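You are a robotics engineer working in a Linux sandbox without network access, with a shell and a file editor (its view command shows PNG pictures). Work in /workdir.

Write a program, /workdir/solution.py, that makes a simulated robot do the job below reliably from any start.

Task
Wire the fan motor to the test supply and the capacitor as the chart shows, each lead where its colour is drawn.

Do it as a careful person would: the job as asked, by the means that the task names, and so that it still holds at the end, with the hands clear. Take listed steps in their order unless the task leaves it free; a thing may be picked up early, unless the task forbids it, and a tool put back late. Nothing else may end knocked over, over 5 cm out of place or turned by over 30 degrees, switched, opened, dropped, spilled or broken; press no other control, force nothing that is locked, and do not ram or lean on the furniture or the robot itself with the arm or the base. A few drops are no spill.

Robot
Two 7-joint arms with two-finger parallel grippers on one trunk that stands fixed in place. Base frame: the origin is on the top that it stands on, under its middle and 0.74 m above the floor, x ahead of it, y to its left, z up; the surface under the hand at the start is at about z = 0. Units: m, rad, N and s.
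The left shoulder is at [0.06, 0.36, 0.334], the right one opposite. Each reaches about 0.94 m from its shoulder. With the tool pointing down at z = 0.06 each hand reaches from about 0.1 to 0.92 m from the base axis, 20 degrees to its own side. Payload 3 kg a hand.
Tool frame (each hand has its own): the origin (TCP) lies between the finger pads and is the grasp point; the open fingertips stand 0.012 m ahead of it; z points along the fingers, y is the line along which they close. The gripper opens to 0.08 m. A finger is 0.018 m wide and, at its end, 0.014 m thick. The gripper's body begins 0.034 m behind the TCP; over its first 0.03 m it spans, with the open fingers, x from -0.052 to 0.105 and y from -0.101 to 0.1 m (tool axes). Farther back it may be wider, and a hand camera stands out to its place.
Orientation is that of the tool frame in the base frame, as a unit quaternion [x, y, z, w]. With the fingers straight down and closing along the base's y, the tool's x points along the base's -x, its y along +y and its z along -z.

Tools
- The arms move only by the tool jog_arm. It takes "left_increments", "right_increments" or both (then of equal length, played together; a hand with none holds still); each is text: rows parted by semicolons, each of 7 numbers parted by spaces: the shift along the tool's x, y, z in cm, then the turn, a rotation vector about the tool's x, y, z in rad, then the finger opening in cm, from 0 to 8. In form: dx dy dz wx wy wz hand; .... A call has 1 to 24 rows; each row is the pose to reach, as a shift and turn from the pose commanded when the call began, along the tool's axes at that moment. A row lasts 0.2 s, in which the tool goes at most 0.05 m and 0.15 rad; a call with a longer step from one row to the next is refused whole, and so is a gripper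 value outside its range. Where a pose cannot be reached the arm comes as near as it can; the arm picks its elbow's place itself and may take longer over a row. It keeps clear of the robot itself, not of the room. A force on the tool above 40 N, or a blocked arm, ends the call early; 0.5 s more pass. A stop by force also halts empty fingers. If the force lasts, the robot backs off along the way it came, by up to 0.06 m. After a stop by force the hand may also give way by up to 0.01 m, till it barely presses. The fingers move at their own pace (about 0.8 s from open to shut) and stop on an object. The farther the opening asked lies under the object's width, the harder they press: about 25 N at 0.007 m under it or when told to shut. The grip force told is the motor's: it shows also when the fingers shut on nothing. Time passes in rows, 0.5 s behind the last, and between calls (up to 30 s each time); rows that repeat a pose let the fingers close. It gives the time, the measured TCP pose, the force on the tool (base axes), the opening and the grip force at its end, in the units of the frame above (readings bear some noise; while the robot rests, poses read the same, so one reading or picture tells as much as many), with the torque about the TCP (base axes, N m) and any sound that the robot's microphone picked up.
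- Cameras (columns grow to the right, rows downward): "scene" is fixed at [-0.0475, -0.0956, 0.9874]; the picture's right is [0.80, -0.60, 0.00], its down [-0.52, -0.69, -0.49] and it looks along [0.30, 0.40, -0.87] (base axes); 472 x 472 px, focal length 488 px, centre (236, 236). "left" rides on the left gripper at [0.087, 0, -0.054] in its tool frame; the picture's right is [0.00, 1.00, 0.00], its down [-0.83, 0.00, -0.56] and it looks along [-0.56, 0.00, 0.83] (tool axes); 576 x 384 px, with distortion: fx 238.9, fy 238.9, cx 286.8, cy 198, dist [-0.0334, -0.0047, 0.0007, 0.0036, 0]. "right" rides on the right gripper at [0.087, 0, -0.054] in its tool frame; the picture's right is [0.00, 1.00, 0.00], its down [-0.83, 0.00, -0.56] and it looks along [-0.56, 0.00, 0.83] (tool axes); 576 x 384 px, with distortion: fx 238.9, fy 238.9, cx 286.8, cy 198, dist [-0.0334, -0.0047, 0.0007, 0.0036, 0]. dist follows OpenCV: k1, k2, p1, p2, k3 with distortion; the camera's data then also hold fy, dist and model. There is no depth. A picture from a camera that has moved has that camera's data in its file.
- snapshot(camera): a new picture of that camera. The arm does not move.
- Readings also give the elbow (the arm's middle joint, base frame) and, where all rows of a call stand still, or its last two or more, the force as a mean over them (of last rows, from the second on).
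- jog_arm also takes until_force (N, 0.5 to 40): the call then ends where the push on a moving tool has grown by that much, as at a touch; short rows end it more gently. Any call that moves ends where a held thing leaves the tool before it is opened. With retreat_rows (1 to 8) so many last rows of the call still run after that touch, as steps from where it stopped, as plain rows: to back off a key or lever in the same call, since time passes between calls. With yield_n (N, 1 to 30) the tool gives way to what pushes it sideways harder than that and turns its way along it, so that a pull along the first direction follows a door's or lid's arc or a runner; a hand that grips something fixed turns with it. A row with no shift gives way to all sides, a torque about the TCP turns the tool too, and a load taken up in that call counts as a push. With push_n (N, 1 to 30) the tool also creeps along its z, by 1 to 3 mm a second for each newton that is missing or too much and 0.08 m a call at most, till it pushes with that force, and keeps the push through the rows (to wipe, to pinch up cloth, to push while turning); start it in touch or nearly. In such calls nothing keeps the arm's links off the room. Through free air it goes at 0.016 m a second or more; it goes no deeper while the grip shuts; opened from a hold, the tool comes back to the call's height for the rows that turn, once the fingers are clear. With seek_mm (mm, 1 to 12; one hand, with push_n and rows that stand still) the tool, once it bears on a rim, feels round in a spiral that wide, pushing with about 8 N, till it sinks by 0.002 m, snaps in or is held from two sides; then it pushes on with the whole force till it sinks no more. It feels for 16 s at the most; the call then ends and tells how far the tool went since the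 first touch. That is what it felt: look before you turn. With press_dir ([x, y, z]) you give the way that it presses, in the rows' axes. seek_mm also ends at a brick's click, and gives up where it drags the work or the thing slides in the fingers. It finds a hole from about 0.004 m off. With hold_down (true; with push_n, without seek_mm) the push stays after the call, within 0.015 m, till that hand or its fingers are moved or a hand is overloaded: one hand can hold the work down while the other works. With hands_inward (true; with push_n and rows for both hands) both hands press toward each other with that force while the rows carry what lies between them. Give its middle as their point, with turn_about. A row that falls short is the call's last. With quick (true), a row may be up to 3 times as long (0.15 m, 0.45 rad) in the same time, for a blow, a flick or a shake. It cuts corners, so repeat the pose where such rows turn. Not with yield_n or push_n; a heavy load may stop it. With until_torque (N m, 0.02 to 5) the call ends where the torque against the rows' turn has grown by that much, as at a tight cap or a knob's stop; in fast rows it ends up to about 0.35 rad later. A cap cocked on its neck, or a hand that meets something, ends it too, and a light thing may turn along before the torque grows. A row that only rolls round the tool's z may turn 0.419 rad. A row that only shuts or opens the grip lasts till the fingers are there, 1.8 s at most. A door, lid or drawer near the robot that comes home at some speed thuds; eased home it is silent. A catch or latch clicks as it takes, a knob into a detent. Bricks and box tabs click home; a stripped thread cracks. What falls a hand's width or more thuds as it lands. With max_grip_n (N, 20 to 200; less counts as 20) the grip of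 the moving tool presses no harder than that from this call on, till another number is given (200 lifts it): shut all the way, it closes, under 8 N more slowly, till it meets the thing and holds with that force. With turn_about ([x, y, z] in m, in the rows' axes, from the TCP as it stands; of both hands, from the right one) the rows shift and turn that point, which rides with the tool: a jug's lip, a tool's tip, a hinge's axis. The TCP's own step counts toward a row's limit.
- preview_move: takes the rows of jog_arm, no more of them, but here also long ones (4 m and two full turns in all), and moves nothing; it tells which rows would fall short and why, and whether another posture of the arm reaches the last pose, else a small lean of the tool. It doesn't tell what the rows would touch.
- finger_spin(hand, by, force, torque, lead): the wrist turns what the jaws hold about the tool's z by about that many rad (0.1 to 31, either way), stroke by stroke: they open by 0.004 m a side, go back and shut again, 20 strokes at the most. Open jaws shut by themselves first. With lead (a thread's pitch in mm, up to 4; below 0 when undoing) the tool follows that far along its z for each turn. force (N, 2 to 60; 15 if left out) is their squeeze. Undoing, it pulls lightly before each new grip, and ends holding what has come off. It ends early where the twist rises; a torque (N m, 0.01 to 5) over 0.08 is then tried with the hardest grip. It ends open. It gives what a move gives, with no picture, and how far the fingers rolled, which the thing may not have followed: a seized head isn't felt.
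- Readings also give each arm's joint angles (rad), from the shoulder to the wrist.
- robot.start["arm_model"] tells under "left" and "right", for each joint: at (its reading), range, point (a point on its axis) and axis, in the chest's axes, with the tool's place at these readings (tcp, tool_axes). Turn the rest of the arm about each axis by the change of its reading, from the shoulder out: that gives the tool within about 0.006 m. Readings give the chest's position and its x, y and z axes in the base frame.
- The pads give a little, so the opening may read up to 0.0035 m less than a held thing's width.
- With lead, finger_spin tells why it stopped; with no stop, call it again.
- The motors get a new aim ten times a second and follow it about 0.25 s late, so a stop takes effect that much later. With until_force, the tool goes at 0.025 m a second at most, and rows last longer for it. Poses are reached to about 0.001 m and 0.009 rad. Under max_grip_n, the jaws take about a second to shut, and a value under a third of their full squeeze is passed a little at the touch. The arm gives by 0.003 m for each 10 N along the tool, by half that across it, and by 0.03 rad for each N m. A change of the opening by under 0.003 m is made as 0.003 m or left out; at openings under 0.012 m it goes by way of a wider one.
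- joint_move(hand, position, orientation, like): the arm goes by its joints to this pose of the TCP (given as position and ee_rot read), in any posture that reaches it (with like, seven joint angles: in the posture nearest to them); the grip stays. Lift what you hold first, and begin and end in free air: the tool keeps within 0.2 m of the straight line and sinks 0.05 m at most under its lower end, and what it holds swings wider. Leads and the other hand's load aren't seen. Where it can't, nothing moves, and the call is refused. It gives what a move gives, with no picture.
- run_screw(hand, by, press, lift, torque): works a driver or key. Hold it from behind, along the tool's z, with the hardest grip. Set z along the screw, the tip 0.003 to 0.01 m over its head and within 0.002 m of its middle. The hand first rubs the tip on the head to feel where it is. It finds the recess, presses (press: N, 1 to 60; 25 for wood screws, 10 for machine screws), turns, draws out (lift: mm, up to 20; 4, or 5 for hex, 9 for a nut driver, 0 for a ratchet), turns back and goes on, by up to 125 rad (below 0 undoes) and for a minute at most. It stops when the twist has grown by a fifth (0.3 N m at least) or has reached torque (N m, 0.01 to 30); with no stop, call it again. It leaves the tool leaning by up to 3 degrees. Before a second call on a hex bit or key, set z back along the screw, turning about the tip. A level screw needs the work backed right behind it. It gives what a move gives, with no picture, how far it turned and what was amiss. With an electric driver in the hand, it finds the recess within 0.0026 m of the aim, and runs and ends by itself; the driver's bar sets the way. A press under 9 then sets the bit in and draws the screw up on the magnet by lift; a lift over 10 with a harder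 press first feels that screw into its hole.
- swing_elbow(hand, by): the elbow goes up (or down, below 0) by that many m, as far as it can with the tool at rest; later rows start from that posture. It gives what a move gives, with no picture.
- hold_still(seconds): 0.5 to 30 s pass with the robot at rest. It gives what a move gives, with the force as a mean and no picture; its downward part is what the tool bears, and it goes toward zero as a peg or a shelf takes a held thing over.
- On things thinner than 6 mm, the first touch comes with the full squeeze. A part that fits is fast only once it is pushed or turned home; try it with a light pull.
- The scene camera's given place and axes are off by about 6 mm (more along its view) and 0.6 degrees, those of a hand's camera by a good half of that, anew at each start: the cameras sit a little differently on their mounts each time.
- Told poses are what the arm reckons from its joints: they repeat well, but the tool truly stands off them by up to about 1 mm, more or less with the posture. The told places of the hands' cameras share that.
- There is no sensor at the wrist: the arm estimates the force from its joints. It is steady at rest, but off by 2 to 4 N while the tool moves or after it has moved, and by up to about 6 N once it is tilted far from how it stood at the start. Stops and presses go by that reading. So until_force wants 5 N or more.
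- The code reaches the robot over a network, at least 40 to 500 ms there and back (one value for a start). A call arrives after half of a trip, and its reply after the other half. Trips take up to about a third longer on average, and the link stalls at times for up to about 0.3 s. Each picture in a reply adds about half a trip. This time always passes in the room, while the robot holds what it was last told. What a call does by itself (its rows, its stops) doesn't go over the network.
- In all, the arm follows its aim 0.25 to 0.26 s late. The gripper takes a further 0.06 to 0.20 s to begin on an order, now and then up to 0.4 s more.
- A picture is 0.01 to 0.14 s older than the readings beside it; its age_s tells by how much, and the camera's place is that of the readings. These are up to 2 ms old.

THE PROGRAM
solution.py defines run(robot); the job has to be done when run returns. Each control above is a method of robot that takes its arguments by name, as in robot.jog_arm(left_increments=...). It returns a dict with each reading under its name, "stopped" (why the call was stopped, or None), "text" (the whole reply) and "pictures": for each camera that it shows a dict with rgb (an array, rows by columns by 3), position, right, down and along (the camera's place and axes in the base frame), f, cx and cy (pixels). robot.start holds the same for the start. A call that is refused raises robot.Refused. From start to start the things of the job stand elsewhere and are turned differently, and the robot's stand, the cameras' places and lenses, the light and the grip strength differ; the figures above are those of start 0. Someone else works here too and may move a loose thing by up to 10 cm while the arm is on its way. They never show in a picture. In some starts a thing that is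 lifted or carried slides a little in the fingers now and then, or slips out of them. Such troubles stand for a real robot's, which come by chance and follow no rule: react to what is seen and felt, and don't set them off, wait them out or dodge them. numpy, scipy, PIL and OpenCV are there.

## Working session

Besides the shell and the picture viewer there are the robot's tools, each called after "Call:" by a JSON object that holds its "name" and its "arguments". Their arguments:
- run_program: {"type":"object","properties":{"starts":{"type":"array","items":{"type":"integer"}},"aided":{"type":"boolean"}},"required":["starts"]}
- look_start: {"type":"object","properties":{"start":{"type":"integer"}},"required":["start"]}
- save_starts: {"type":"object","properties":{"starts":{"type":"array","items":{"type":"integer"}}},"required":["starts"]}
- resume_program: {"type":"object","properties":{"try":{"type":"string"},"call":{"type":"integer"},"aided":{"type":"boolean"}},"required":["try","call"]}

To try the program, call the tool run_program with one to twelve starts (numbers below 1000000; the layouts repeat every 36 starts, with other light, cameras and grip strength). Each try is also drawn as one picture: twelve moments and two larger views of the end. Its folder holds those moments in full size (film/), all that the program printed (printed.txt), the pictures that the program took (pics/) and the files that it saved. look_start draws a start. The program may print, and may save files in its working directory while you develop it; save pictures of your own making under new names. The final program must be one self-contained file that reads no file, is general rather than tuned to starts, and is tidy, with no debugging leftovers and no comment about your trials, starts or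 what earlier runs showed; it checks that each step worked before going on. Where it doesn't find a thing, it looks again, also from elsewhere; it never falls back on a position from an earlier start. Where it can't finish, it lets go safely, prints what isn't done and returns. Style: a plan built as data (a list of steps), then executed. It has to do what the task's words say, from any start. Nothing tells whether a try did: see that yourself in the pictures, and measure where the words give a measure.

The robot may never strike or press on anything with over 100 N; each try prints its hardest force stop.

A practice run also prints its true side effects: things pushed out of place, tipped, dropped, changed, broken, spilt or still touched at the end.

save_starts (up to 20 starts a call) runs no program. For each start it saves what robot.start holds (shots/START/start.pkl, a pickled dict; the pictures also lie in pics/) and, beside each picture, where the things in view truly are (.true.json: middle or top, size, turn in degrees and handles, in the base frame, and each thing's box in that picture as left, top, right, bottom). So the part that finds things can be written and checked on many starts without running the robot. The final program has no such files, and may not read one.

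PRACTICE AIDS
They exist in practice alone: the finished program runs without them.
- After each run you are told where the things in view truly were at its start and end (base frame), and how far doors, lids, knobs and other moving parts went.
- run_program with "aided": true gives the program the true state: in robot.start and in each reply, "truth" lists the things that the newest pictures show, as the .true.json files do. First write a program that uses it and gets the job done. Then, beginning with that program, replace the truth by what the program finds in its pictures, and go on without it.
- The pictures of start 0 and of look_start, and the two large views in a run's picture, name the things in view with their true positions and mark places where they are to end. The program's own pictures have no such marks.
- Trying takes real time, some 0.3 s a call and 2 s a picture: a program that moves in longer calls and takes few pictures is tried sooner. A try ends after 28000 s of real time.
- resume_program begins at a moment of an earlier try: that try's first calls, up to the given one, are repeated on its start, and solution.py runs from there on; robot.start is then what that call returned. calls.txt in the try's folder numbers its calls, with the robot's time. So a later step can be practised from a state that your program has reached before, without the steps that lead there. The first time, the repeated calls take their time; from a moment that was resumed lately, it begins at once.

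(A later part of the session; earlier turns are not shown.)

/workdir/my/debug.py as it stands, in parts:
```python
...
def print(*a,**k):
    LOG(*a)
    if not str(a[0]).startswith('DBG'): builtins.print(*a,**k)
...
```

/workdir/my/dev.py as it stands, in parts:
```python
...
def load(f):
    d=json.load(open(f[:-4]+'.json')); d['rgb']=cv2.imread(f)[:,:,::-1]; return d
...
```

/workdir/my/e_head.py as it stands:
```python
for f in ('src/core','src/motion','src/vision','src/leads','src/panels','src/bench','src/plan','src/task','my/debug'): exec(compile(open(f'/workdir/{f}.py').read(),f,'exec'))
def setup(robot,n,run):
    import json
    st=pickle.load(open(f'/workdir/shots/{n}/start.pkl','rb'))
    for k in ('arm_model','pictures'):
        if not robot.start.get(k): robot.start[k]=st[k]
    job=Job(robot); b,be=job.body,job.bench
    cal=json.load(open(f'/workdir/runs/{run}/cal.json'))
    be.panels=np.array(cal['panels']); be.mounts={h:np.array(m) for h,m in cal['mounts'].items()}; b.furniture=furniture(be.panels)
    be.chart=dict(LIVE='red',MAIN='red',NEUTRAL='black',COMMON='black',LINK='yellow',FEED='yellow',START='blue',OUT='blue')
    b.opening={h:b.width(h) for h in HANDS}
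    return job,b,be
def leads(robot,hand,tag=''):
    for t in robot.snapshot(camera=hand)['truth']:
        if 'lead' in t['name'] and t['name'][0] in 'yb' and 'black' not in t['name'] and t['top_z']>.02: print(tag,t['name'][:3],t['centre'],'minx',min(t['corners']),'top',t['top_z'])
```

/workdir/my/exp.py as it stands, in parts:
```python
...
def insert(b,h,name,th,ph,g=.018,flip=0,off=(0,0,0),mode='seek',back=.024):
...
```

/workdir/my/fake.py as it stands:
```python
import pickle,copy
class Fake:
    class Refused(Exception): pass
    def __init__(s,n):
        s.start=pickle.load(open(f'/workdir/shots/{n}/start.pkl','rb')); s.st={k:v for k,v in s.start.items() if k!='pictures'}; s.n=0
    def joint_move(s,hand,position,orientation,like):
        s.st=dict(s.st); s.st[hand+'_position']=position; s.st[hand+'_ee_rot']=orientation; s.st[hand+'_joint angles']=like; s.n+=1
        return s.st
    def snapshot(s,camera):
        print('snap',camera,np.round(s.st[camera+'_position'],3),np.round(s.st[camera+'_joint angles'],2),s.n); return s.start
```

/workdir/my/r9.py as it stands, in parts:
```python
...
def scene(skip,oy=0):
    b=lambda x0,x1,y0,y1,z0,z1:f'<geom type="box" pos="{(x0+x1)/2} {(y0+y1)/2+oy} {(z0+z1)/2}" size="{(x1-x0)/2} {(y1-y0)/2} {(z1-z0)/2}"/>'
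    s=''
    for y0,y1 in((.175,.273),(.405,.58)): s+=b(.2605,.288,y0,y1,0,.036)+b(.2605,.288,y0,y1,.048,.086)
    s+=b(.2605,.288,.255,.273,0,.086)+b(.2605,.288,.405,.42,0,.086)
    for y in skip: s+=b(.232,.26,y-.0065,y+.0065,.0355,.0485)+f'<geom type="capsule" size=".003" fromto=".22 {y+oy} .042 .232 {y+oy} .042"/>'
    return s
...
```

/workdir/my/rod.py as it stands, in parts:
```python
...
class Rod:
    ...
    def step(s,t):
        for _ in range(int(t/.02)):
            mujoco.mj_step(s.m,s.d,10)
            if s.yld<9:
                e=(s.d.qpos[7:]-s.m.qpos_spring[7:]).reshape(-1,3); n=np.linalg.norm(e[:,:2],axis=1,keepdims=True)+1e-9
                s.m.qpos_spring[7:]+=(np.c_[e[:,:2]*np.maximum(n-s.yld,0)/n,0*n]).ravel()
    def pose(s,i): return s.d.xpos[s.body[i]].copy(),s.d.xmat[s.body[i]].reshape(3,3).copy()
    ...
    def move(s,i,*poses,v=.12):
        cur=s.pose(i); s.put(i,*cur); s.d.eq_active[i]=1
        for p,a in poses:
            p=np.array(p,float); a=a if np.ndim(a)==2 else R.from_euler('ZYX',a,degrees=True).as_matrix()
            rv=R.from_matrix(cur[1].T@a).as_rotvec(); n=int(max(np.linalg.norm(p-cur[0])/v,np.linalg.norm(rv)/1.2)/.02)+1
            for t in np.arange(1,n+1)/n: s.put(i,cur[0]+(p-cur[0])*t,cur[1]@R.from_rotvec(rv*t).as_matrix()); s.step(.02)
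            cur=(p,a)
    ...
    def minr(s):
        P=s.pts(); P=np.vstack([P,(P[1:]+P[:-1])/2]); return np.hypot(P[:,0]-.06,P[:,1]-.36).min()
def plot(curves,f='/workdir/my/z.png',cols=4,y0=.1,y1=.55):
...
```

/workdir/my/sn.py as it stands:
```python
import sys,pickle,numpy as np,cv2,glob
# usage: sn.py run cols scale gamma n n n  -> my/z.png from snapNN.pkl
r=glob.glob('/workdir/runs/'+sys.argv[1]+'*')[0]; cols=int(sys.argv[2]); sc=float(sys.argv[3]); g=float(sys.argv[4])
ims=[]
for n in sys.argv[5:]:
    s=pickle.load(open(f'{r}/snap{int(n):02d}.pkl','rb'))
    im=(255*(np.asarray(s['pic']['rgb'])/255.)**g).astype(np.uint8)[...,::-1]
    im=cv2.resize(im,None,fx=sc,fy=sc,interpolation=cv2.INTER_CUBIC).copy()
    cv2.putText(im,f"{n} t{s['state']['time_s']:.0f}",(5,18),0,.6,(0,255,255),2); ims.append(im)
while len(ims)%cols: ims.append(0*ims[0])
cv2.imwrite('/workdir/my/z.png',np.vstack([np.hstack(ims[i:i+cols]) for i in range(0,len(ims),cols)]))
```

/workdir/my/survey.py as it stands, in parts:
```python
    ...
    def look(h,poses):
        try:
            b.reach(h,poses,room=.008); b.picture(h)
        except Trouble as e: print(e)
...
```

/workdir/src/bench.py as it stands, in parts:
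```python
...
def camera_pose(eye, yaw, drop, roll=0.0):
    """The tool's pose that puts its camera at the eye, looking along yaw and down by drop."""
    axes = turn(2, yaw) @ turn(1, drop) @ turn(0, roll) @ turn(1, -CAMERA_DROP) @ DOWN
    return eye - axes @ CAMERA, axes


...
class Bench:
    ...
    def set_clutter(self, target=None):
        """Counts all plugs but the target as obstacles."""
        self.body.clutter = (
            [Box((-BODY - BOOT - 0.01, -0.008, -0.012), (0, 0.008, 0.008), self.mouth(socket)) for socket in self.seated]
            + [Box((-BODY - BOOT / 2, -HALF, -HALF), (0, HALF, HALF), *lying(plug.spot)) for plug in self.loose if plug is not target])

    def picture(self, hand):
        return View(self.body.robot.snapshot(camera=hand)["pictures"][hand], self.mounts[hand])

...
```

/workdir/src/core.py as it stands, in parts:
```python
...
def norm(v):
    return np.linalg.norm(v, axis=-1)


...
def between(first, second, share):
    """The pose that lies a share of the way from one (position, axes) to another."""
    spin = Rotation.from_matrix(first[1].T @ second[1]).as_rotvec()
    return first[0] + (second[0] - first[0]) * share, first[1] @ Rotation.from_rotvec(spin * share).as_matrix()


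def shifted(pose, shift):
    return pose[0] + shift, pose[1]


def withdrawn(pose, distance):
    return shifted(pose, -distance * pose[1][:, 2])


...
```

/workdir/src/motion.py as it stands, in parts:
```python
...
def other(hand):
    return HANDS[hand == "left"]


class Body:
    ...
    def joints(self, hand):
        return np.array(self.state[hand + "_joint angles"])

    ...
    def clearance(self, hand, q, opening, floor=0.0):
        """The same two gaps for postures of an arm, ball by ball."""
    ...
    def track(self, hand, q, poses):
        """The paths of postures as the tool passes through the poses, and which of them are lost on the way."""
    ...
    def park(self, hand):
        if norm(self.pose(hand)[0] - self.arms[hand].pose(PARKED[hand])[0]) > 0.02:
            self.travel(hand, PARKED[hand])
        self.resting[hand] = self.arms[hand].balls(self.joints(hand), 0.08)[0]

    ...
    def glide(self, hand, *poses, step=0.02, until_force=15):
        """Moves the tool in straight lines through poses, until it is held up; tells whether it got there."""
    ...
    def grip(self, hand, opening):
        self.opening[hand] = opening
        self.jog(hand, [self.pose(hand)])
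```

```bash
cd /workdir && cat > my/r11.py <<'E'
import sys,itertools,pickle; sys.path.insert(0,'/workdir/my'); from r9 import *
EXTRA='<geom type="cylinder" size=".026 .067" pos=".312 .225 .067"/><geom type="cylinder" size=".045 .045" pos=".345 .51 .085" euler="1.5708 0 0"/>'
def tension(r): return np.linalg.norm(r.d.efc_force[6:9])
def lay2(y0,y1,kind,r0,r1,phi,z,bend,back,k=K,F=6):
    side={'nat':1,'hel':-1}[kind]
    r=Rod((.15,y0-.05,0),side,extra=scene([.245] if y0<.22 else [])+EXTRA,**k)
    r.move(0,((.2,y0,.042),(0,0,0)),((.26,y0,.042),(0,0,r0)))
    p=r.pose(1)[0]; r.move(1,((p[0],p[1],.085),(0,0,0)),((.225,y0+.08,.1),(0,0,0)))
    h=lambda a:np.array([np.cos(np.radians(a)),np.sin(np.radians(a)),0]); yaw=phi-bend
    at=lambda d:(np.array([.219,y0,z])+d*h(phi)+.042*h(yaw),(yaw,0,0))
    r.move(1,at(.12),at(.24)); d=.24
    while tension(r)<F and d<.35: d+=.002; r.move(1,at(d),v=.03)
    P0=r.pts()
    if back=='line': r.move(1,at(.2))
    r.move(1,((.24,y1,max(z,.1)),(0,0,r1)),((.235,y1,.042),(0,0,r1)),((.26,y1,.042),(0,0,r1))); r.step(1.5)
    return r,P0,d
def one(a):
    r,P0,d=lay2(*a); return a,r.minr(),[P0,r.pts()],d
if __name__=='__main__':
    cases=[(y0,y1,kind,r0,r1) for kind in('hel','nat') for y0,y1,r1 in((.245,.47,-20),(.205,.43,0)) for r0 in(-20,20)]
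    opts=[(phi,z,bend,back) for phi,z in((90,.075),(75,.12),(60,.12),(60,.17),(45,.12)) for bend in(90,115,140) for back in('direct',)]
    with Pool(2) as p: out=p.map(one,[c+o for o in opts for c in cases])
    for i,o in enumerate(opts): print(o,[int(x[1]*1000) for x in out[i*8:i*8+8]],round(out[i*8][3],3))
    pickle.dump(out,open('/workdir/my/r11.pkl','wb'))
E
time OMP_NUM_THREADS=1 python3 my/r11.py
```

```text
(90, 0.075, 90, 'direct') [101, 101, 101, 105, 102, 101, 102, 102] 0.24
(90, 0.075, 115, 'direct') [101, 101, 101, 102, 101, 101, 102, 101] 0.24
(90, 0.075, 140, 'direct') [101, 101, 101, 102, 101, 101, 102, 102] 0.35
(75, 0.12, 90, 'direct') [101, 101, 101, 101, 101, 102, 102, 101] 0.24
(75, 0.12, 115, 'direct') [101, 101, 101, 101, 101, 101, 102, 101] 0.25
(75, 0.12, 140, 'direct') [101, 101, 101, 103, 101, 102, 102, 102] 0.272
(60, 0.12, 90, 'direct') [101, 101, 101, 101, 102, 102, 101, 101] 0.278
(60, 0.12, 115, 'direct') [101, 101, 101, 101, 101, 101, 102, 102] 0.288
(60, 0.12, 140, 'direct') [101, 101, 101, 102, 101, 102, 102, 101] 0.24
(60, 0.17, 90, 'direct') [101, 101, 101, 101, 101, 101, 102, 101] 0.35
(60, 0.17, 115, 'direct') [101, 101, 101, 101, 101, 101, 102, 102] 0.35
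(60, 0.17, 140, 'direct') [101, 101, 101, 101, 102, 101, 102, 102] 0.35
(45, 0.12, 90, 'direct') [101, 101, 101, 101, 108, 101, 102, 101] 0.35
(45, 0.12, 115, 'direct') [102, 163, 101, 102, 102, 102, 102, 101] 0.35
(45, 0.12, 140, 'direct') [168, 169, 104, 105, 138, 136, 101, 102] 0.35
real	1m57.571s
user	3m26.392s
sys	0m0.209s
```

```bash
cd /workdir && python3 - <<'E'
s=open('my/r11.py').read()
s=s.replace("""r.move(1,at(.12),at(.24)); d=.24
    while tension(r)<F and d<.35: d+=.002; r.move(1,at(d),v=.03)
""","""d=np.sqrt(.35**2-(z-.042)**2); r.move(1,at(.12),at(.28)); r.move(1,at(d),v=.04); r.step(.3); d=tension(r)
""").replace("((90,.075),(75,.12),(60,.12),(60,.17),(45,.12)) for bend in(90,115,140) for back in('direct',)","((90,.075),(70,.14),(45,.12)) for bend in(115,145) for back in('direct','line')")
s+="    plot([(f'{a[2:4]}{a[5:]} {m:.3f}',P) for a,m,P,d in out if a[0]>.22 and a[3]==20],cols=6,y1=.6)\n"
open('my/r11.py','w').write(s)
E
time OMP_NUM_THREADS=1 python3 my/r11.py
```

```text
(90, 0.075, 115, 'direct') [101, 101, 103, 104, 102, 101, 102, 102] 15.152
(90, 0.075, 115, 'line') [101, 101, 101, 103, 102, 101, 102, 101] 15.152
(90, 0.075, 145, 'direct') [101, 101, 101, 103, 101, 102, 102, 102] 1.47
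(90, 0.075, 145, 'line') [101, 101, 101, 103, 101, 102, 102, 102] 1.47
(70, 0.14, 115, 'direct') [101, 101, 101, 101, 101, 101, 102, 102] 1.116
(70, 0.14, 115, 'line') [101, 101, 101, 101, 101, 101, 102, 102] 1.116
(70, 0.14, 145, 'direct') [101, 101, 101, 102, 102, 101, 102, 102] 1.422
(70, 0.14, 145, 'line') [101, 101, 101, 102, 102, 101, 102, 102] 1.422
(45, 0.12, 115, 'direct') [102, 106, 101, 101, 102, 102, 102, 102] 1.367
(45, 0.12, 115, 'line') [101, 101, 101, 102, 115, 101, 101, 101] 1.367
(45, 0.12, 145, 'direct') [168, 168, 104, 106, 140, 146, 102, 102] 1.583
(45, 0.12, 145, 'line') [108, 106, 103, 105, 102, 101, 101, 102] 1.583
real	0m56.174s
user	1m47.999s
sys	0m0.188s
```

View /workdir/my/z.png

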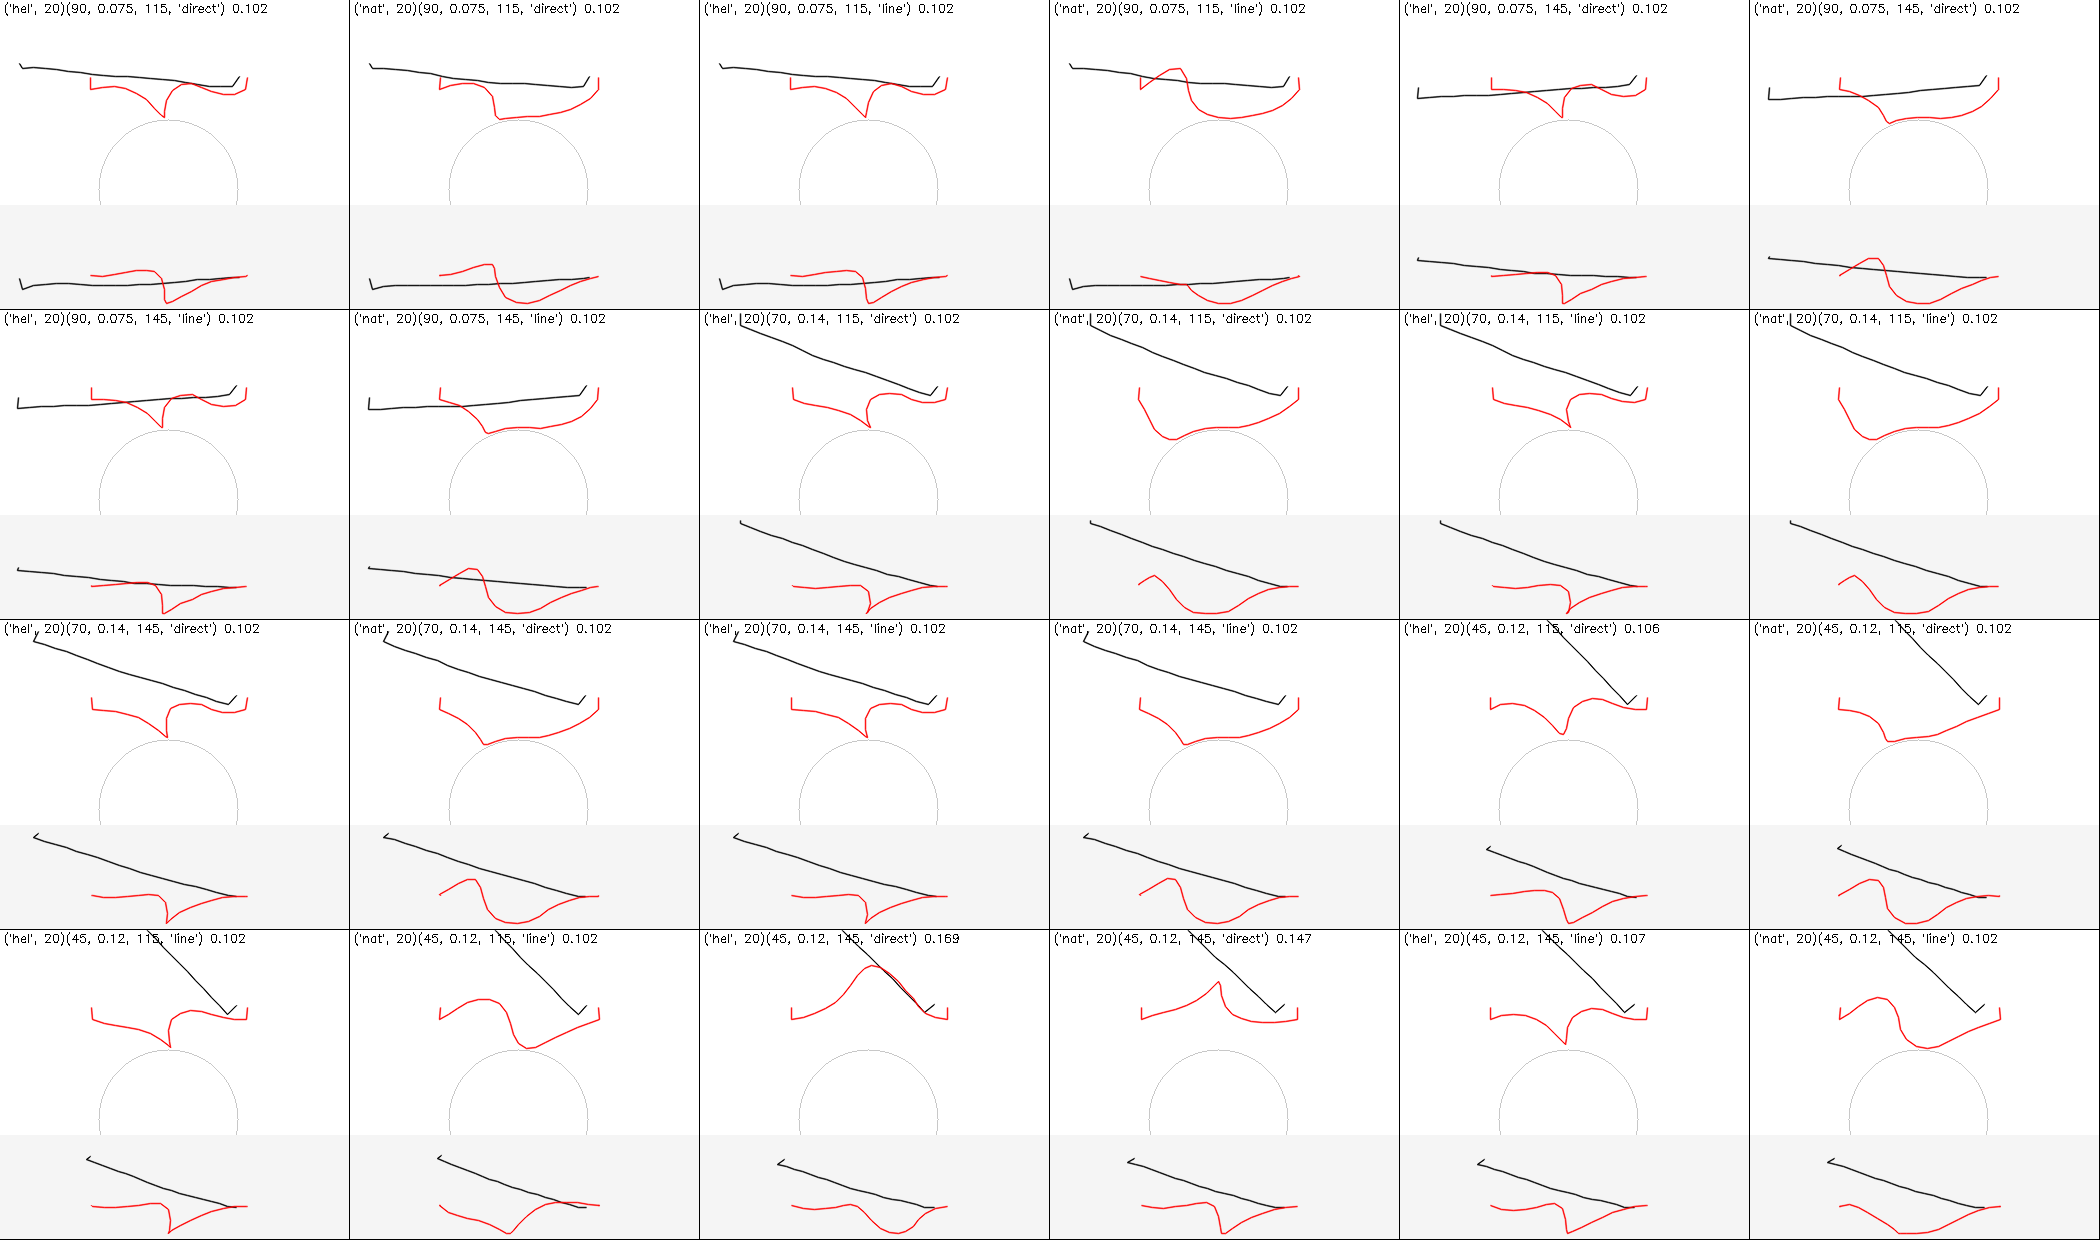

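```bash
cd /workdir && cat > solution.py <<'E'
exec(open('/workdir/my/e_head.py').read())
def run(robot):
    job,b,be=setup(robot,5,'022_start5'); pl=job.planner
    be.seated=set(NAMES); be.set_clutter()
    o=pickle.load(open('/workdir/my/tuck295.pkl','rb'))[0]; path=o[5]; hand=o[1][0]
    ps=[b.arms[hand].pose(q) for q in path]
    b.park(other(hand)); b.grip(hand,o[1][1])
    up=b.track(hand,path[:1],[shifted(ps[0],h*EZ) for h in (.03,.06,.09)])[0][0,-1]
    b.go(hand,up)
    b.glide(hand,*ps[:13],until_force=8)
    for s in np.arange(12.25,18,.25):
        p=between(ps[int(s)],ps[int(s)+1],s%1); r=b.jog(hand,[p]); P,A=b.pose(hand)
        F,T=np.array(r[hand+'_ft_force']),np.array(r[hand+'_wrist_torque'])
        own,room=b.clearance(hand,b.joints(hand),.08); k=room[0].argmin()
        print('DBG',s,F,T,'line',(np.cross(F,T)/(F@F)@A).round(3),(F@A).round(1),((P-p[0])*1000).round(1),round(own.min(),3),round(room.min(),3),BALLS[k],P.round(3),(r['stopped'] or '')[:60])
        if r['stopped'] or norm(F)>9: break
    be.picture(hand)
    be.look('left',[]) if 0 else None
    robot.snapshot(camera='scene')
E
echo
```

```text
(no output)
```

Call:
{"name": "resume_program", "arguments": {"try": "022_start5", "call": 296, "aided": true}}

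```text
start 5: the program ran to its end; ended at 664 s after 12 calls; force stops 0; side effects: rt yellow lead is still touched; picture: runs/034_start5/film.png
truly, at the start (base frame, m): black patch lead middle [0.111, 0.849, 0.003]; black plug middle [0.102, 0.735, 0.007], turned -171.0 degrees; black plug middle [0.154, 0.744, 0.007], turned -171.0 degrees; red patch lead middle [0.399, 0.865, 0.003]; red plug middle [0.39, 0.751, 0.007], turned -171.0 degrees; red plug middle [0.442, 0.759, 0.007], turned -171.0 degrees; blue patch lead middle [0.264, -0.008, 0.003]; blue plug middle [0.3, 0.1, 0.007], turned -32.0 degrees; blue plug middle [0.344, 0.073, 0.007], turned -32.0 degrees
truly, at the end (base frame, m): black patch lead middle [0.141, 0.593, 0.02]; black plug middle [0.248, 0.55, 0.042], turned -90.0 degrees; black plug middle [0.248, 0.625, 0.042], turned -90.0 degrees; red patch lead middle [0.16, 0.587, 0.027]; red plug middle [0.248, 0.665, 0.042], turned -90.0 degrees; red plug middle [0.248, 0.51, 0.042], turned -90.0 degrees; yellow patch lead middle [0.194, 0.351, 0.035]; yellow plug middle [0.248, 0.47, 0.042], turned -90.0 degrees; blue patch lead middle [0.18, 0.314, 0.032]; blue plug middle [0.248, 0.43, 0.042], turned -90.0 degrees
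```

```bash
cd /workdir && cat runs/034_start5/log.txt | cut -c1-260
```

```text
DBG 12.25 [ 0.4  0.5 -0.7] [-0.19  0.02  0.15] line [ 0.057 -0.144 -0.074] [ 0.3 -0.3  0.8] [-0.1 -0.2  0. ] 0.01 0.003 [ 8.     0.092  0.    -0.062  0.013] [0.217 0.32  0.048] 
DBG 12.5 [ 0.5 -0.3 -1.1] [-0.16  0.01  0.06] line [-0.034 -0.071  0.059] [0.7 0.4 0.9] [-0.7  0.4 -0.2] 0.011 0.0 [ 8.0e+00  8.3e-02  9.0e-03 -6.1e-02  4.0e-03] [0.219 0.322 0.045] 
DBG 12.75 [-0.2  0.2 -0.3] [0.07 0.11 0.11] line [ 0.319 -0.059  0.211] [-0.2  0.   0.3] [ 0.2 -0.3  0.5] 0.012 0.0 [ 8.0e+00  8.3e-02  9.0e-03 -6.1e-02  4.0e-03] [0.222 0.324 0.043] 
DBG 13.0 [ 1.3 -1.4  2.7] [-0.17 -0.01  0.23] line [ 0.005  0.078 -0.003] [ 1.4 -0.2 -3. ] [ 1.6 -0.   1.1] 0.013 0.002 [ 8.0e+00  8.3e-02  9.0e-03 -6.1e-02  4.0e-03] [0.226 0.326 0.04 ] 
DBG 13.25 [ 5.4 -5.1  8.3] [-0.38 -0.14  0.24] line [0.017 0.037 0.009] [ 6.1 -0.6 -9.3] [ 1.1 -0.9  2. ] 0.012 0.003 [ 8.0e+00  8.3e-02  9.0e-03 -6.1e-02  4.0e-03] [0.228 0.328 0.04 ] 
```

```bash
cd /workdir && cat > solution.py <<'E'
exec(open('/workdir/my/e_head.py').read())
def run(robot):
    job,b,be=setup(robot,5,'022_start5'); pl=job.planner
    be.seated=set(NAMES); be.set_clutter()
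    o=pickle.load(open('/workdir/my/tuck295.pkl','rb'))[0]; path=o[5]; hand=o[1][0]
    ps=[b.arms[hand].pose(q) for q in path]
    b.park(other(hand)); b.grip(hand,o[1][1])
    up=b.track(hand,path[:1],[shifted(ps[0],h*EZ) for h in (.03,.06,.09)])[0][0,-1]
    for n in range(2):
        b.go(hand,up)
        b.glide(hand,*ps[:13],until_force=8)
        lift=0
        for s in np.arange(12.5,26.01,.5):
            p=shifted(between(ps[int(s-.01)],ps[int(s-.01)+1],s-int(s-.01)),lift*EZ); r=b.jog(hand,[p]); P,A=b.pose(hand)
            F,T=np.array(r[hand+'_ft_force']),np.array(r[hand+'_wrist_torque'])
            lift=np.clip(lift+(F[2]-4)*.0003,0,.012)
            print('DBG',s,F,T,round(lift*1000,1),((P-p[0])*1000).round(1),(r['stopped'] or '')[:60])
            if s in(15,18,22,26): be.picture(hand)
            if r['stopped'] or norm(F)>22: break
        b.glide(hand,shifted(b.pose(hand),-.012*EX),until_force=10)
        b.glide(hand,withdrawn(b.pose(hand),.08),until_force=10); print(b.state['stopped']); be.picture(hand); leads(robot,hand,'after')
        if b.state['stopped']: return
        be.look(hand,[camera_pose(np.array([.2,.35,.22]),y,d) for y in (PI,.9*PI,.75*PI,0) for d in(1.55,1.3)])
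    b.park(hand)
E
echo
```

```text
(no output)
```

Call:
{"name": "resume_program", "arguments": {"try": "022_start5", "call": 296, "aided": true}}

```text
start 5: the program crashed; ended at 658 s after 6 calls; force stops 0; side effects: rt yellow lead is still touched; rt blue lead is still touched; picture: runs/035_start5/film.png
truly, at the start (base frame, m): black patch lead middle [0.111, 0.849, 0.003]; black plug middle [0.102, 0.735, 0.007], turned -171.0 degrees; black plug middle [0.154, 0.744, 0.007], turned -171.0 degrees; red patch lead middle [0.399, 0.865, 0.003]; red plug middle [0.39, 0.751, 0.007], turned -171.0 degrees; red plug middle [0.442, 0.759, 0.007], turned -171.0 degrees; blue patch lead middle [0.264, -0.008, 0.003]; blue plug middle [0.3, 0.1, 0.007], turned -32.0 degrees; blue plug middle [0.344, 0.073, 0.007], turned -32.0 degrees
truly, at the end (base frame, m): black patch lead middle [0.141, 0.593, 0.02]; black plug middle [0.248, 0.55, 0.042], turned -90.0 degrees; black plug middle [0.248, 0.625, 0.042], turned -90.0 degrees; red patch lead middle [0.16, 0.587, 0.027]; red plug middle [0.248, 0.665, 0.042], turned -90.0 degrees; red plug middle [0.248, 0.51, 0.042], turned -90.0 degrees; yellow patch lead middle [0.182, 0.348, 0.05]; yellow plug middle [0.248, 0.245, 0.042], turned -90.0 degrees; yellow plug middle [0.248, 0.47, 0.042], turned -90.0 degrees; blue patch lead middle [0.184, 0.314, 0.032]; blue plug middle [0.248, 0.43, 0.042], turned -90.0 degrees
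Traceback (most recent call last):
  File "solution.py", line 14, in run
    p=shifted(between(ps[int(s-.01)],ps[int(s-.01)+1],s-int(s-.01)),lift*EZ); r=b.jog(hand,[p]); P,A=b.pose(hand)
                                                                                ~~~~~^^^^^^^^^^
  File "src/motion", line 282, in jog
Refused: row 1 steps farther than a row can; nothing moved
```

```bash
cd /workdir && cat runs/035_start5/log.txt | cut -c1-120 | awk 'NR%2==0'; python3 my/sn.py 035_start5 4 0.75 0.7 $(ls runs/035_start5 | grep snap | sed 's/snap//;s/.pkl//' | tail -12)
```

```text
Traceback (most recent call last):
  File "/workdir/my/sn.py", line 11, in <module>
    cv2.imwrite('/workdir/my/z.png',np.vstack([np.hstack(ims[i:i+cols]) for i in range(0,len(ims),cols)]))
                                    ~~~~~~~~~^^^^^^^^^^^^^^^^^^^^^^^^^^^^^^^^^^^^^^^^^^^^^^^^^^^^^^^^^^^^
ValueError: need at least one array to concatenate
```

View /workdir/my/z.png

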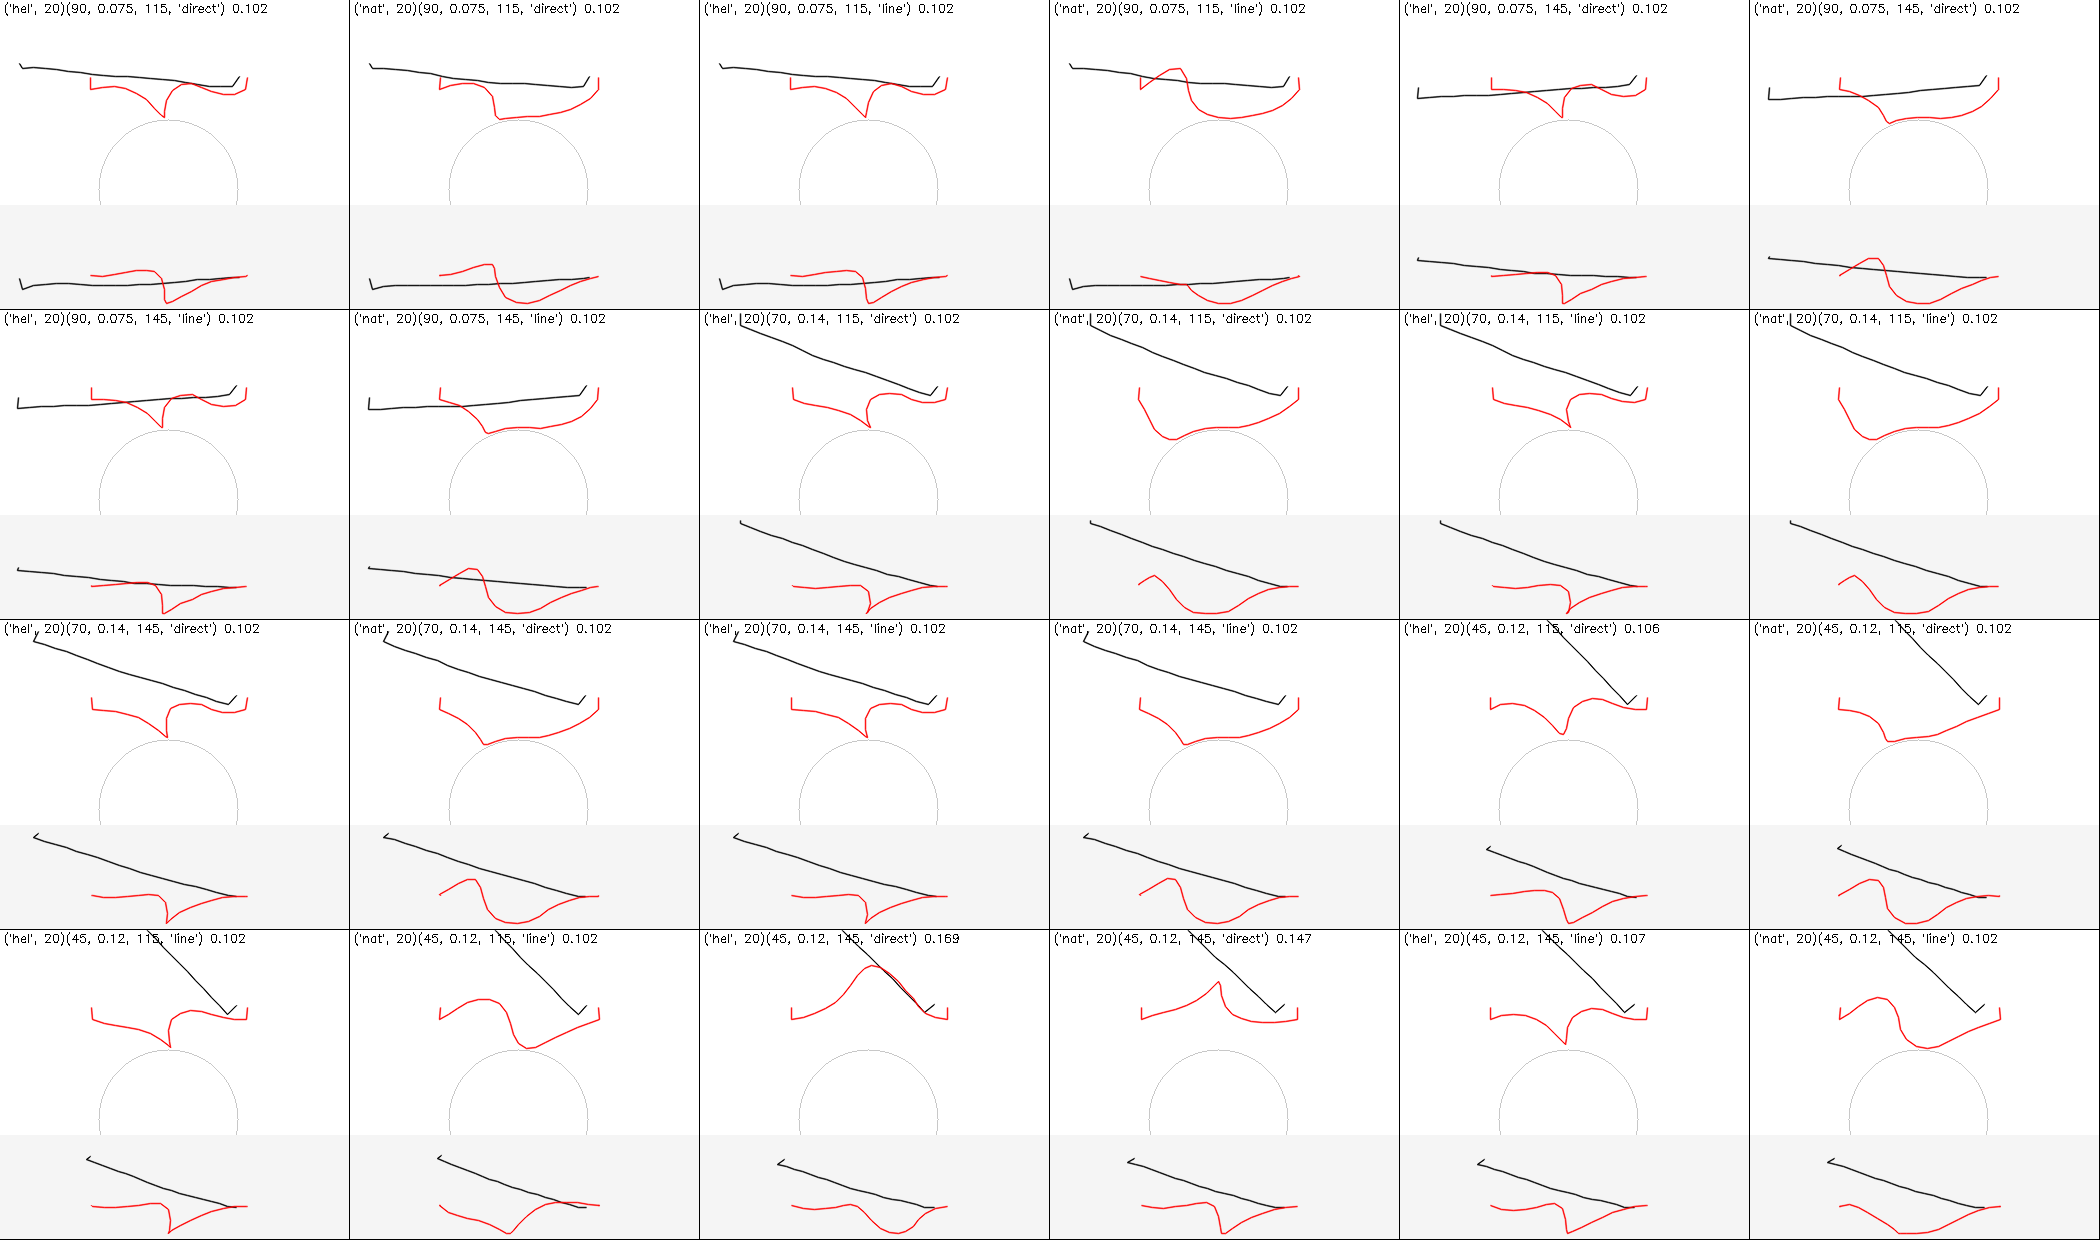

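```bash
cd /workdir && cat runs/035_start5/calls.txt | tail -7; python3 - <<'E'
s=open('solution.py').read()
s=s.replace("""        b.glide(hand,*ps[:13],until_force=8)
        lift=0
        for s in np.arange(12.5,26.01,.5):""","""        for i in range(13):
            ok=b.glide(hand,ps[i],until_force=10); r=b.state
            if not ok: print('DBG first',i,((b.pose(hand)[0]-ps[i][0])*1000).round(1),r[hand+'_ft_force'],r[hand+'_wrist_torque'],(b.joints(hand)-path[i]).round(2),r['stopped'],r['text'][-200:]); be.picture(hand)
        lift=0
        for s in np.arange(12.5,26.01,.5):""")
open('solution.py','w').write(s)
E
```

```text
295 640.1 s joint_move
296 642.1 s joint_move
297 643.4 s jog_arm
298 646.3 s joint_move
299 648.3 s joint_move
300 649.8 s joint_move
301 657.8 s jog_arm
```

Call:
{"name": "resume_program", "arguments": {"try": "022_start5", "call": 296, "aided": true}}

```text
start 5: the program ran to its end; ended at 693 s after 53 calls; force stops 0; side effects: rt yellow lead is still touched; rt blue lead is still touched; picture: runs/036_start5/film.png
truly, at the start (base frame, m): black patch lead middle [0.111, 0.849, 0.003]; black plug middle [0.102, 0.735, 0.007], turned -171.0 degrees; black plug middle [0.154, 0.744, 0.007], turned -171.0 degrees; red patch lead middle [0.399, 0.865, 0.003]; red plug middle [0.39, 0.751, 0.007], turned -171.0 degrees; red plug middle [0.442, 0.759, 0.007], turned -171.0 degrees; blue patch lead middle [0.264, -0.008, 0.003]; blue plug middle [0.3, 0.1, 0.007], turned -32.0 degrees; blue plug middle [0.344, 0.073, 0.007], turned -32.0 degrees
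truly, at the end (base frame, m): black patch lead middle [0.141, 0.593, 0.02]; black plug middle [0.248, 0.55, 0.042], turned -90.0 degrees; black plug middle [0.248, 0.625, 0.042], turned -90.0 degrees; red patch lead middle [0.16, 0.587, 0.027]; red plug middle [0.248, 0.665, 0.042], turned -90.0 degrees; red plug middle [0.248, 0.51, 0.042], turned -90.0 degrees; yellow patch lead middle [0.246, 0.355, 0.029]; yellow plug middle [0.248, 0.47, 0.042], turned -90.0 degrees; blue patch lead middle [0.18, 0.315, 0.032]; blue plug middle [0.248, 0.43, 0.042], turned -90.0 degrees
stopped in row 2 (right hand): the force on the tool changed by as much as was asked; the commanded pose now lies on the row's line, as far along as the tool got
after yel [0.246, 0.355, 0.029] minx [0.202, 0.467, 0.038] top 0.042
```

```bash
cd /workdir && grep first runs/036_start5/log.txt | cut -c1-330;  grep -v first runs/036_start5/log.txt | cut -c1-120 | awk 'NR%2==0'; rm -f my/z.png; python3 my/sn.py 036_start5 4 0.7 0.7 $(ls runs/036_start5 | grep snap | sed 's/snap//;s/.pkl//' | tail -12)
```

```text
DBG 13.0 [ 1.2 -0.8  2.8] [-0.04 -0.16  0.17] 0.0 [0.5 0.3 1.7] 
DBG 14.0 [ 7.7 -2.   2.7] [-0.13  0.27  0.54] 1.0 [ 1.2  0.7 -2.9] 
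DBG 15.0 [ 4.6 -2.9 -1.2] [0.03 0.29 0.25] 0.0 [-1.  -0.5 -0.1] 
DBG 16.0 [-1.2 -0.7  0.1] [-0.21  0.09 -0.08] 0.0 [ 0.4 -0.4  1.2] 
DBG 17.0 [-1.7 -1.5 -0.1] [-0.47 -0.01 -0.03] 0.0 [ 0.2 -0.1  0.8] 
DBG 18.0 [-1.5 -3.1  0.1] [-0.03  0.09 -0.05] 0.0 [ 0.4  0.2 -0.2] 
DBG 19.0 [-2.2 -2.7  1.9] [-0.35  0.11  0.03] 0.0 [0.5 0.3 0.6] 
DBG 20.0 [-4.2 -3.5  0.7] [-0.43  0.21 -0.17] 0.0 [ 0.5  0.  -0.5] 
DBG 21.0 [-3.  -2.8  0.8] [-0.32  0.23 -0.08] 0.0 [ 0.1 -0.7 -0.3] 
DBG 22.0 [-3.1 -2.5  1.1] [-0.38  0.19  0.03] 0.0 [ 0.4  0.5 -0.2] 
DBG 23.0 [-4.3 -4.6  1. ] [-0.05  0.24 -0.06] 0.0 [ 0.5 -0.2 -0.3] 
DBG 24.0 [-4.2 -2.3  0. ] [-0.07  0.22 -0.18] 0.0 [-0.  -0.2  0.4] 
DBG 25.0 [-4.9 -2.5 -0.2] [-0.21  0.03 -0.28] 0.0 [ 0.5 -0.4  0.8] 
DBG 26.0 [-7.7 -6.   1.3] [-0.34  0.36 -0.34] 0.0 [-2.1 -0.1  0.2] 
after yel [0.246, 0.355, 0.029] minx [0.202, 0.467, 0.038] top 0.042
```

View /workdir/my/z.png

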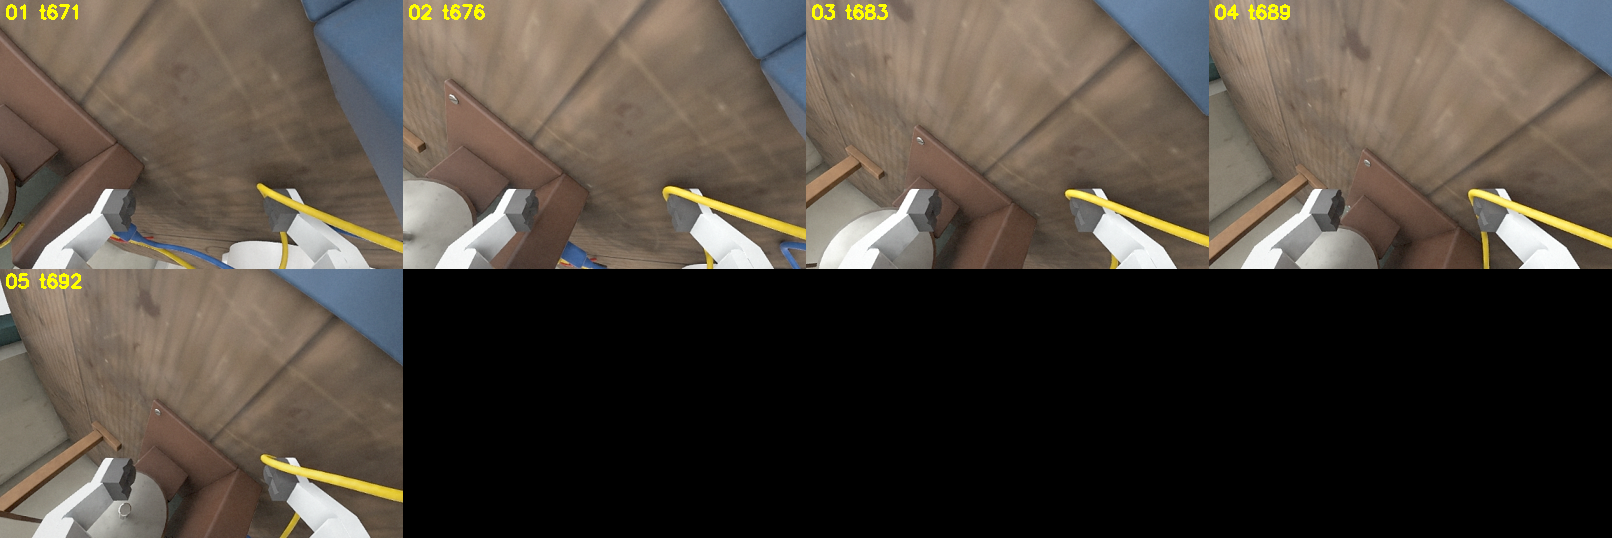

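```bash
cd /workdir && OMP_NUM_THREADS=1 python3 -c "
exec(open('my/dev.py').read())
for n in (1,2,3,4,5):
    s=pickle.load(open(f'runs/036_start5/snap{n:02d}.pkl','rb')); st=s['state']
    print(n,st['right_position'],st['right_ft_force'],st['right_wrist_torque'],[(t['name'][:3],t['centre']) for t in s['truth'] if 'lead' in t['name'] and t['name'][:3] in('yel','blu')])
"
```

```text
1 [0.2404, 0.3468, 0.0325] [4.6, -2.9, -1.2] [0.03, 0.29, 0.25] [('yel', [0.196, 0.352, 0.032]), ('blu', [0.181, 0.315, 0.032])]
2 [0.2703, 0.3585, 0.0313] [-1.5, -3.1, 0.1] [-0.03, 0.09, -0.05] [('yel', [0.21, 0.356, 0.029]), ('blu', [0.183, 0.314, 0.031])]
3 [0.3087, 0.3595, 0.035] [-3.1, -2.5, 1.1] [-0.38, 0.19, 0.03] [('yel', [0.233, 0.356, 0.025])]
4 [0.3386, 0.3639, 0.0397] [-7.7, -6.0, 1.3] [-0.34, 0.36, -0.34] [('yel', [0.258, 0.36, 0.023])]
5 [0.3219, 0.358, 0.0572] [-0.5, 0.2, -1.0] [0.05, 0.02, -0.19] [('yel', [0.246, 0.355, 0.029])]
```

```bash
cd /workdir
for f in t21 t20 t19; do echo "== $f"; cut -c1-330 my/$f.py | head -42; done | head -100
```

```text
== t21
exec(open("/workdir/my/t20.py").read().split("\ndef job3")[0])
def miss(hand,Q,op,side):
    q=Q.reshape(-1,7); arm=b.arms[hand]; tip,A=tipof(hand,q,op,side); e=tip.reshape(-1,N,3)-P
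    own,room=b.clearance(hand,q,op,-.015*FINGER[BALL_LINK>1])
    sp=np.hstack([np.minimum(own,room),.05*(q-arm.range[:,0]),.05*(arm.range[:,1]-q)])
    lead=(A[:,:,2].reshape(-1,N,3)*D).sum(-1); e[:,-1]=e[:,-1]*[1,.3,1]
    low=(tip[:,2]-.007*np.abs(A[:,2,1])-.009*np.abs(A[:,2,0])).reshape(-1,N)
    ty=tip[:,1].reshape(-1,N); zz=(low-np.interp(ty,[Y0,Y1],[.018,.001]))/np.interp(ty,[Y0,Y1],[.006,.002])
    return np.concatenate([np.logaddexp(0,3-sp/.003).reshape(len(e),N,-1),np.stack([(e*D).sum(-1)/sa,(e*Sd).sum(-1)/.025,zz,np.logaddexp(0,-lead*10)*.5],-1),A[:,:2,2].reshape(-1,N,2)*.5],-1)
Y0,Y1=.245,.275
def job3(o):
    hand,op,side=o[1][:3]; path=np.array([np.interp(np.linspace(0,13,N),np.arange(14),c) for c in o[5].T]).T
    with b.alone(hand):
        c,path=opt(hand,path,op,side); c,path=opt(hand,path,op,side); own,room=b.clearance(hand,path,op,-.015*FINGER[BALL_LINK>1])
    return (round(float(c),1),(hand,op,side),round(own.min()*1000),round(room.min()*1000),round(float(b.arms[hand].slack(path).min()),2),path)
def show(o):
    tip,A=tipof(o[1][0],o[5],*o[1][1:3]); own,room=b.clearance(o[1][0],o[5],o[1][1],-.015*FINGER[BALL_LINK>1]); print(np.c_[tip,ypr(A).round(),own.min(1),room.min(1),own.argmin(1),room.argmin(1)][::2].round(3))
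if __name__=='__main__':
    from multiprocessing import Pool
    with Pool(2) as p: out=sorted(p.map(job3,old[:90]),key=lambda o:o[0])
    pickle.dump(out,open('/workdir/my/tuck4.pkl','wb'))
    for o in out[:12]:
        tip,A=tipof(o[1][0],o[5],*o[1][1:3]); print(o[:5],ypr(A)[[0,8,14,20,26]].round().astype(int).tolist(),(tip[[10,12,14,16],2]*1000).round())
    show(out[0])
== t20
exec(open('/workdir/my/t19.py').read().split("def job3")[0])
P[:,2]=.018; smooth=np.kron(100*steps.T@steps+3000*s2.T@s2,np.eye(7))
sa=np.full(N,.008); sa[[0,-1]]=.005
def miss(hand,Q,op,side):
    q=Q.reshape(-1,7); arm=b.arms[hand]; tip,A=tipof(hand,q,op,side); e=tip.reshape(-1,N,3)-P
    own,room=b.clearance(hand,q,op,-.005)
    sp=np.hstack([np.minimum(own,room),.05*(q-arm.range[:,0]),.05*(arm.range[:,1]-q)])
    lead=(A[:,:,2].reshape(-1,N,3)*D).sum(-1); e[:,-1]=e[:,-1]*[1,.3,1]
    return np.concatenate([np.logaddexp(0,3-sp/.003).reshape(len(e),N,-1),np.stack([(e*D).sum(-1)/sa,(e*Sd).sum(-1)/.025,e[...,2]/.006,np.logaddexp(0,-lead*10)],-1),A[:,:2,2].reshape(-1,N,2)*.5],-1)
def job3(a):
    o,op=a
    hand,_,side=o[1][:3]; path=np.array([np.interp(np.linspace(0,13,N),np.arange(14),c) for c in o[5].T]).T
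    with b.alone(hand):
        c,path=opt(hand,path,op,side); c,path=opt(hand,path,op,side); own,room=b.clearance(hand,path,op,-.005)
    return (round(float(c),1),(hand,op,side),round(own.min()*1000),round(room.min()*1000),round(float(b.arms[hand].slack(path).min()),2),path)
if __name__=='__main__':
    from multiprocessing import Pool
    with Pool(2) as p: out=sorted(p.map(job3,[(o,op) for o in [o for o in old if o[1][2]==1][:8] for op in(.08,.06)]),key=lambda o:o[0])
    pickle.dump(out,open('/workdir/my/tuck3.pkl','wb'))
    for o in out[:12]:
        tip,A=tipof(o[1][0],o[5],*o[1][1:3]); print(o[:5],ypr(A)[[0,8,14,20,26]].round().astype(int).tolist(),round(tip[:,2].max()*1000))
    o=out[0]; tip,A=tipof(o[1][0],o[5],*o[1][1:3]); own,room=b.clearance(o[1][0],o[5],o[1][1],-.005); print(np.c_[tip,ypr(A).round(),own.min(1),room.min(1),own.argmin(1),room.argmin(1)][::2].round(3))
== t19
exec(open('/workdir/my/t16.py').read().split("if __name__=='__main__':\n    from multi")[0])
old=pickle.load(open('/workdir/my/tuck2.pkl','rb'))
N=27; S=np.linspace(0,L[-1],N); P=np.c_[np.interp(S,L,K[:,0]),np.interp(S,L,K[:,1]),np.full(N,.014)]; D=unit(np.gradient(P,axis=0)); Sd=np.cross(EZ,D)
steps=np.diff(np.eye(N),axis=0); s2=np.diff(np.eye(N),2,axis=0); smooth=np.kron(300*steps.T@steps+6000*s2.T@s2,np.eye(7))
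def job3(o):
    hand,op,side=o[1][:3]; path=np.array([np.interp(np.linspace(0,13,N),np.arange(14),c) for c in o[5].T]).T
    with b.alone(hand):
        c,path=opt(hand,path,op,side); c,path=opt(hand,path,op,side); own,room=b.clearance(hand,path,op,-.005)
    return (round(float(c),1),o[1],round(own.min()*1000),round(room.min()*1000),round(float(b.arms[hand].slack(path).min()),2),path)
if __name__=='__main__':
    from multiprocessing import Pool
    with Pool(2) as p: out=sorted(p.map(job3,old[:30]),key=lambda o:o[0])
    pickle.dump(out,open('/workdir/my/tuck3.pkl','wb'))
    for o in out[:14]:
        tip,A=tipof(o[1][0],o[5],*o[1][1:3]); print(o[:5],ypr(A)[[0,8,14,20,26]].round().astype(int).tolist(),round(tip[:,2].max()*1000))
    o=out[0]; tip,A=tipof(o[1][0],o[5],*o[1][1:3]); print(np.c_[tip,ypr(A)][::2].round(3))
```

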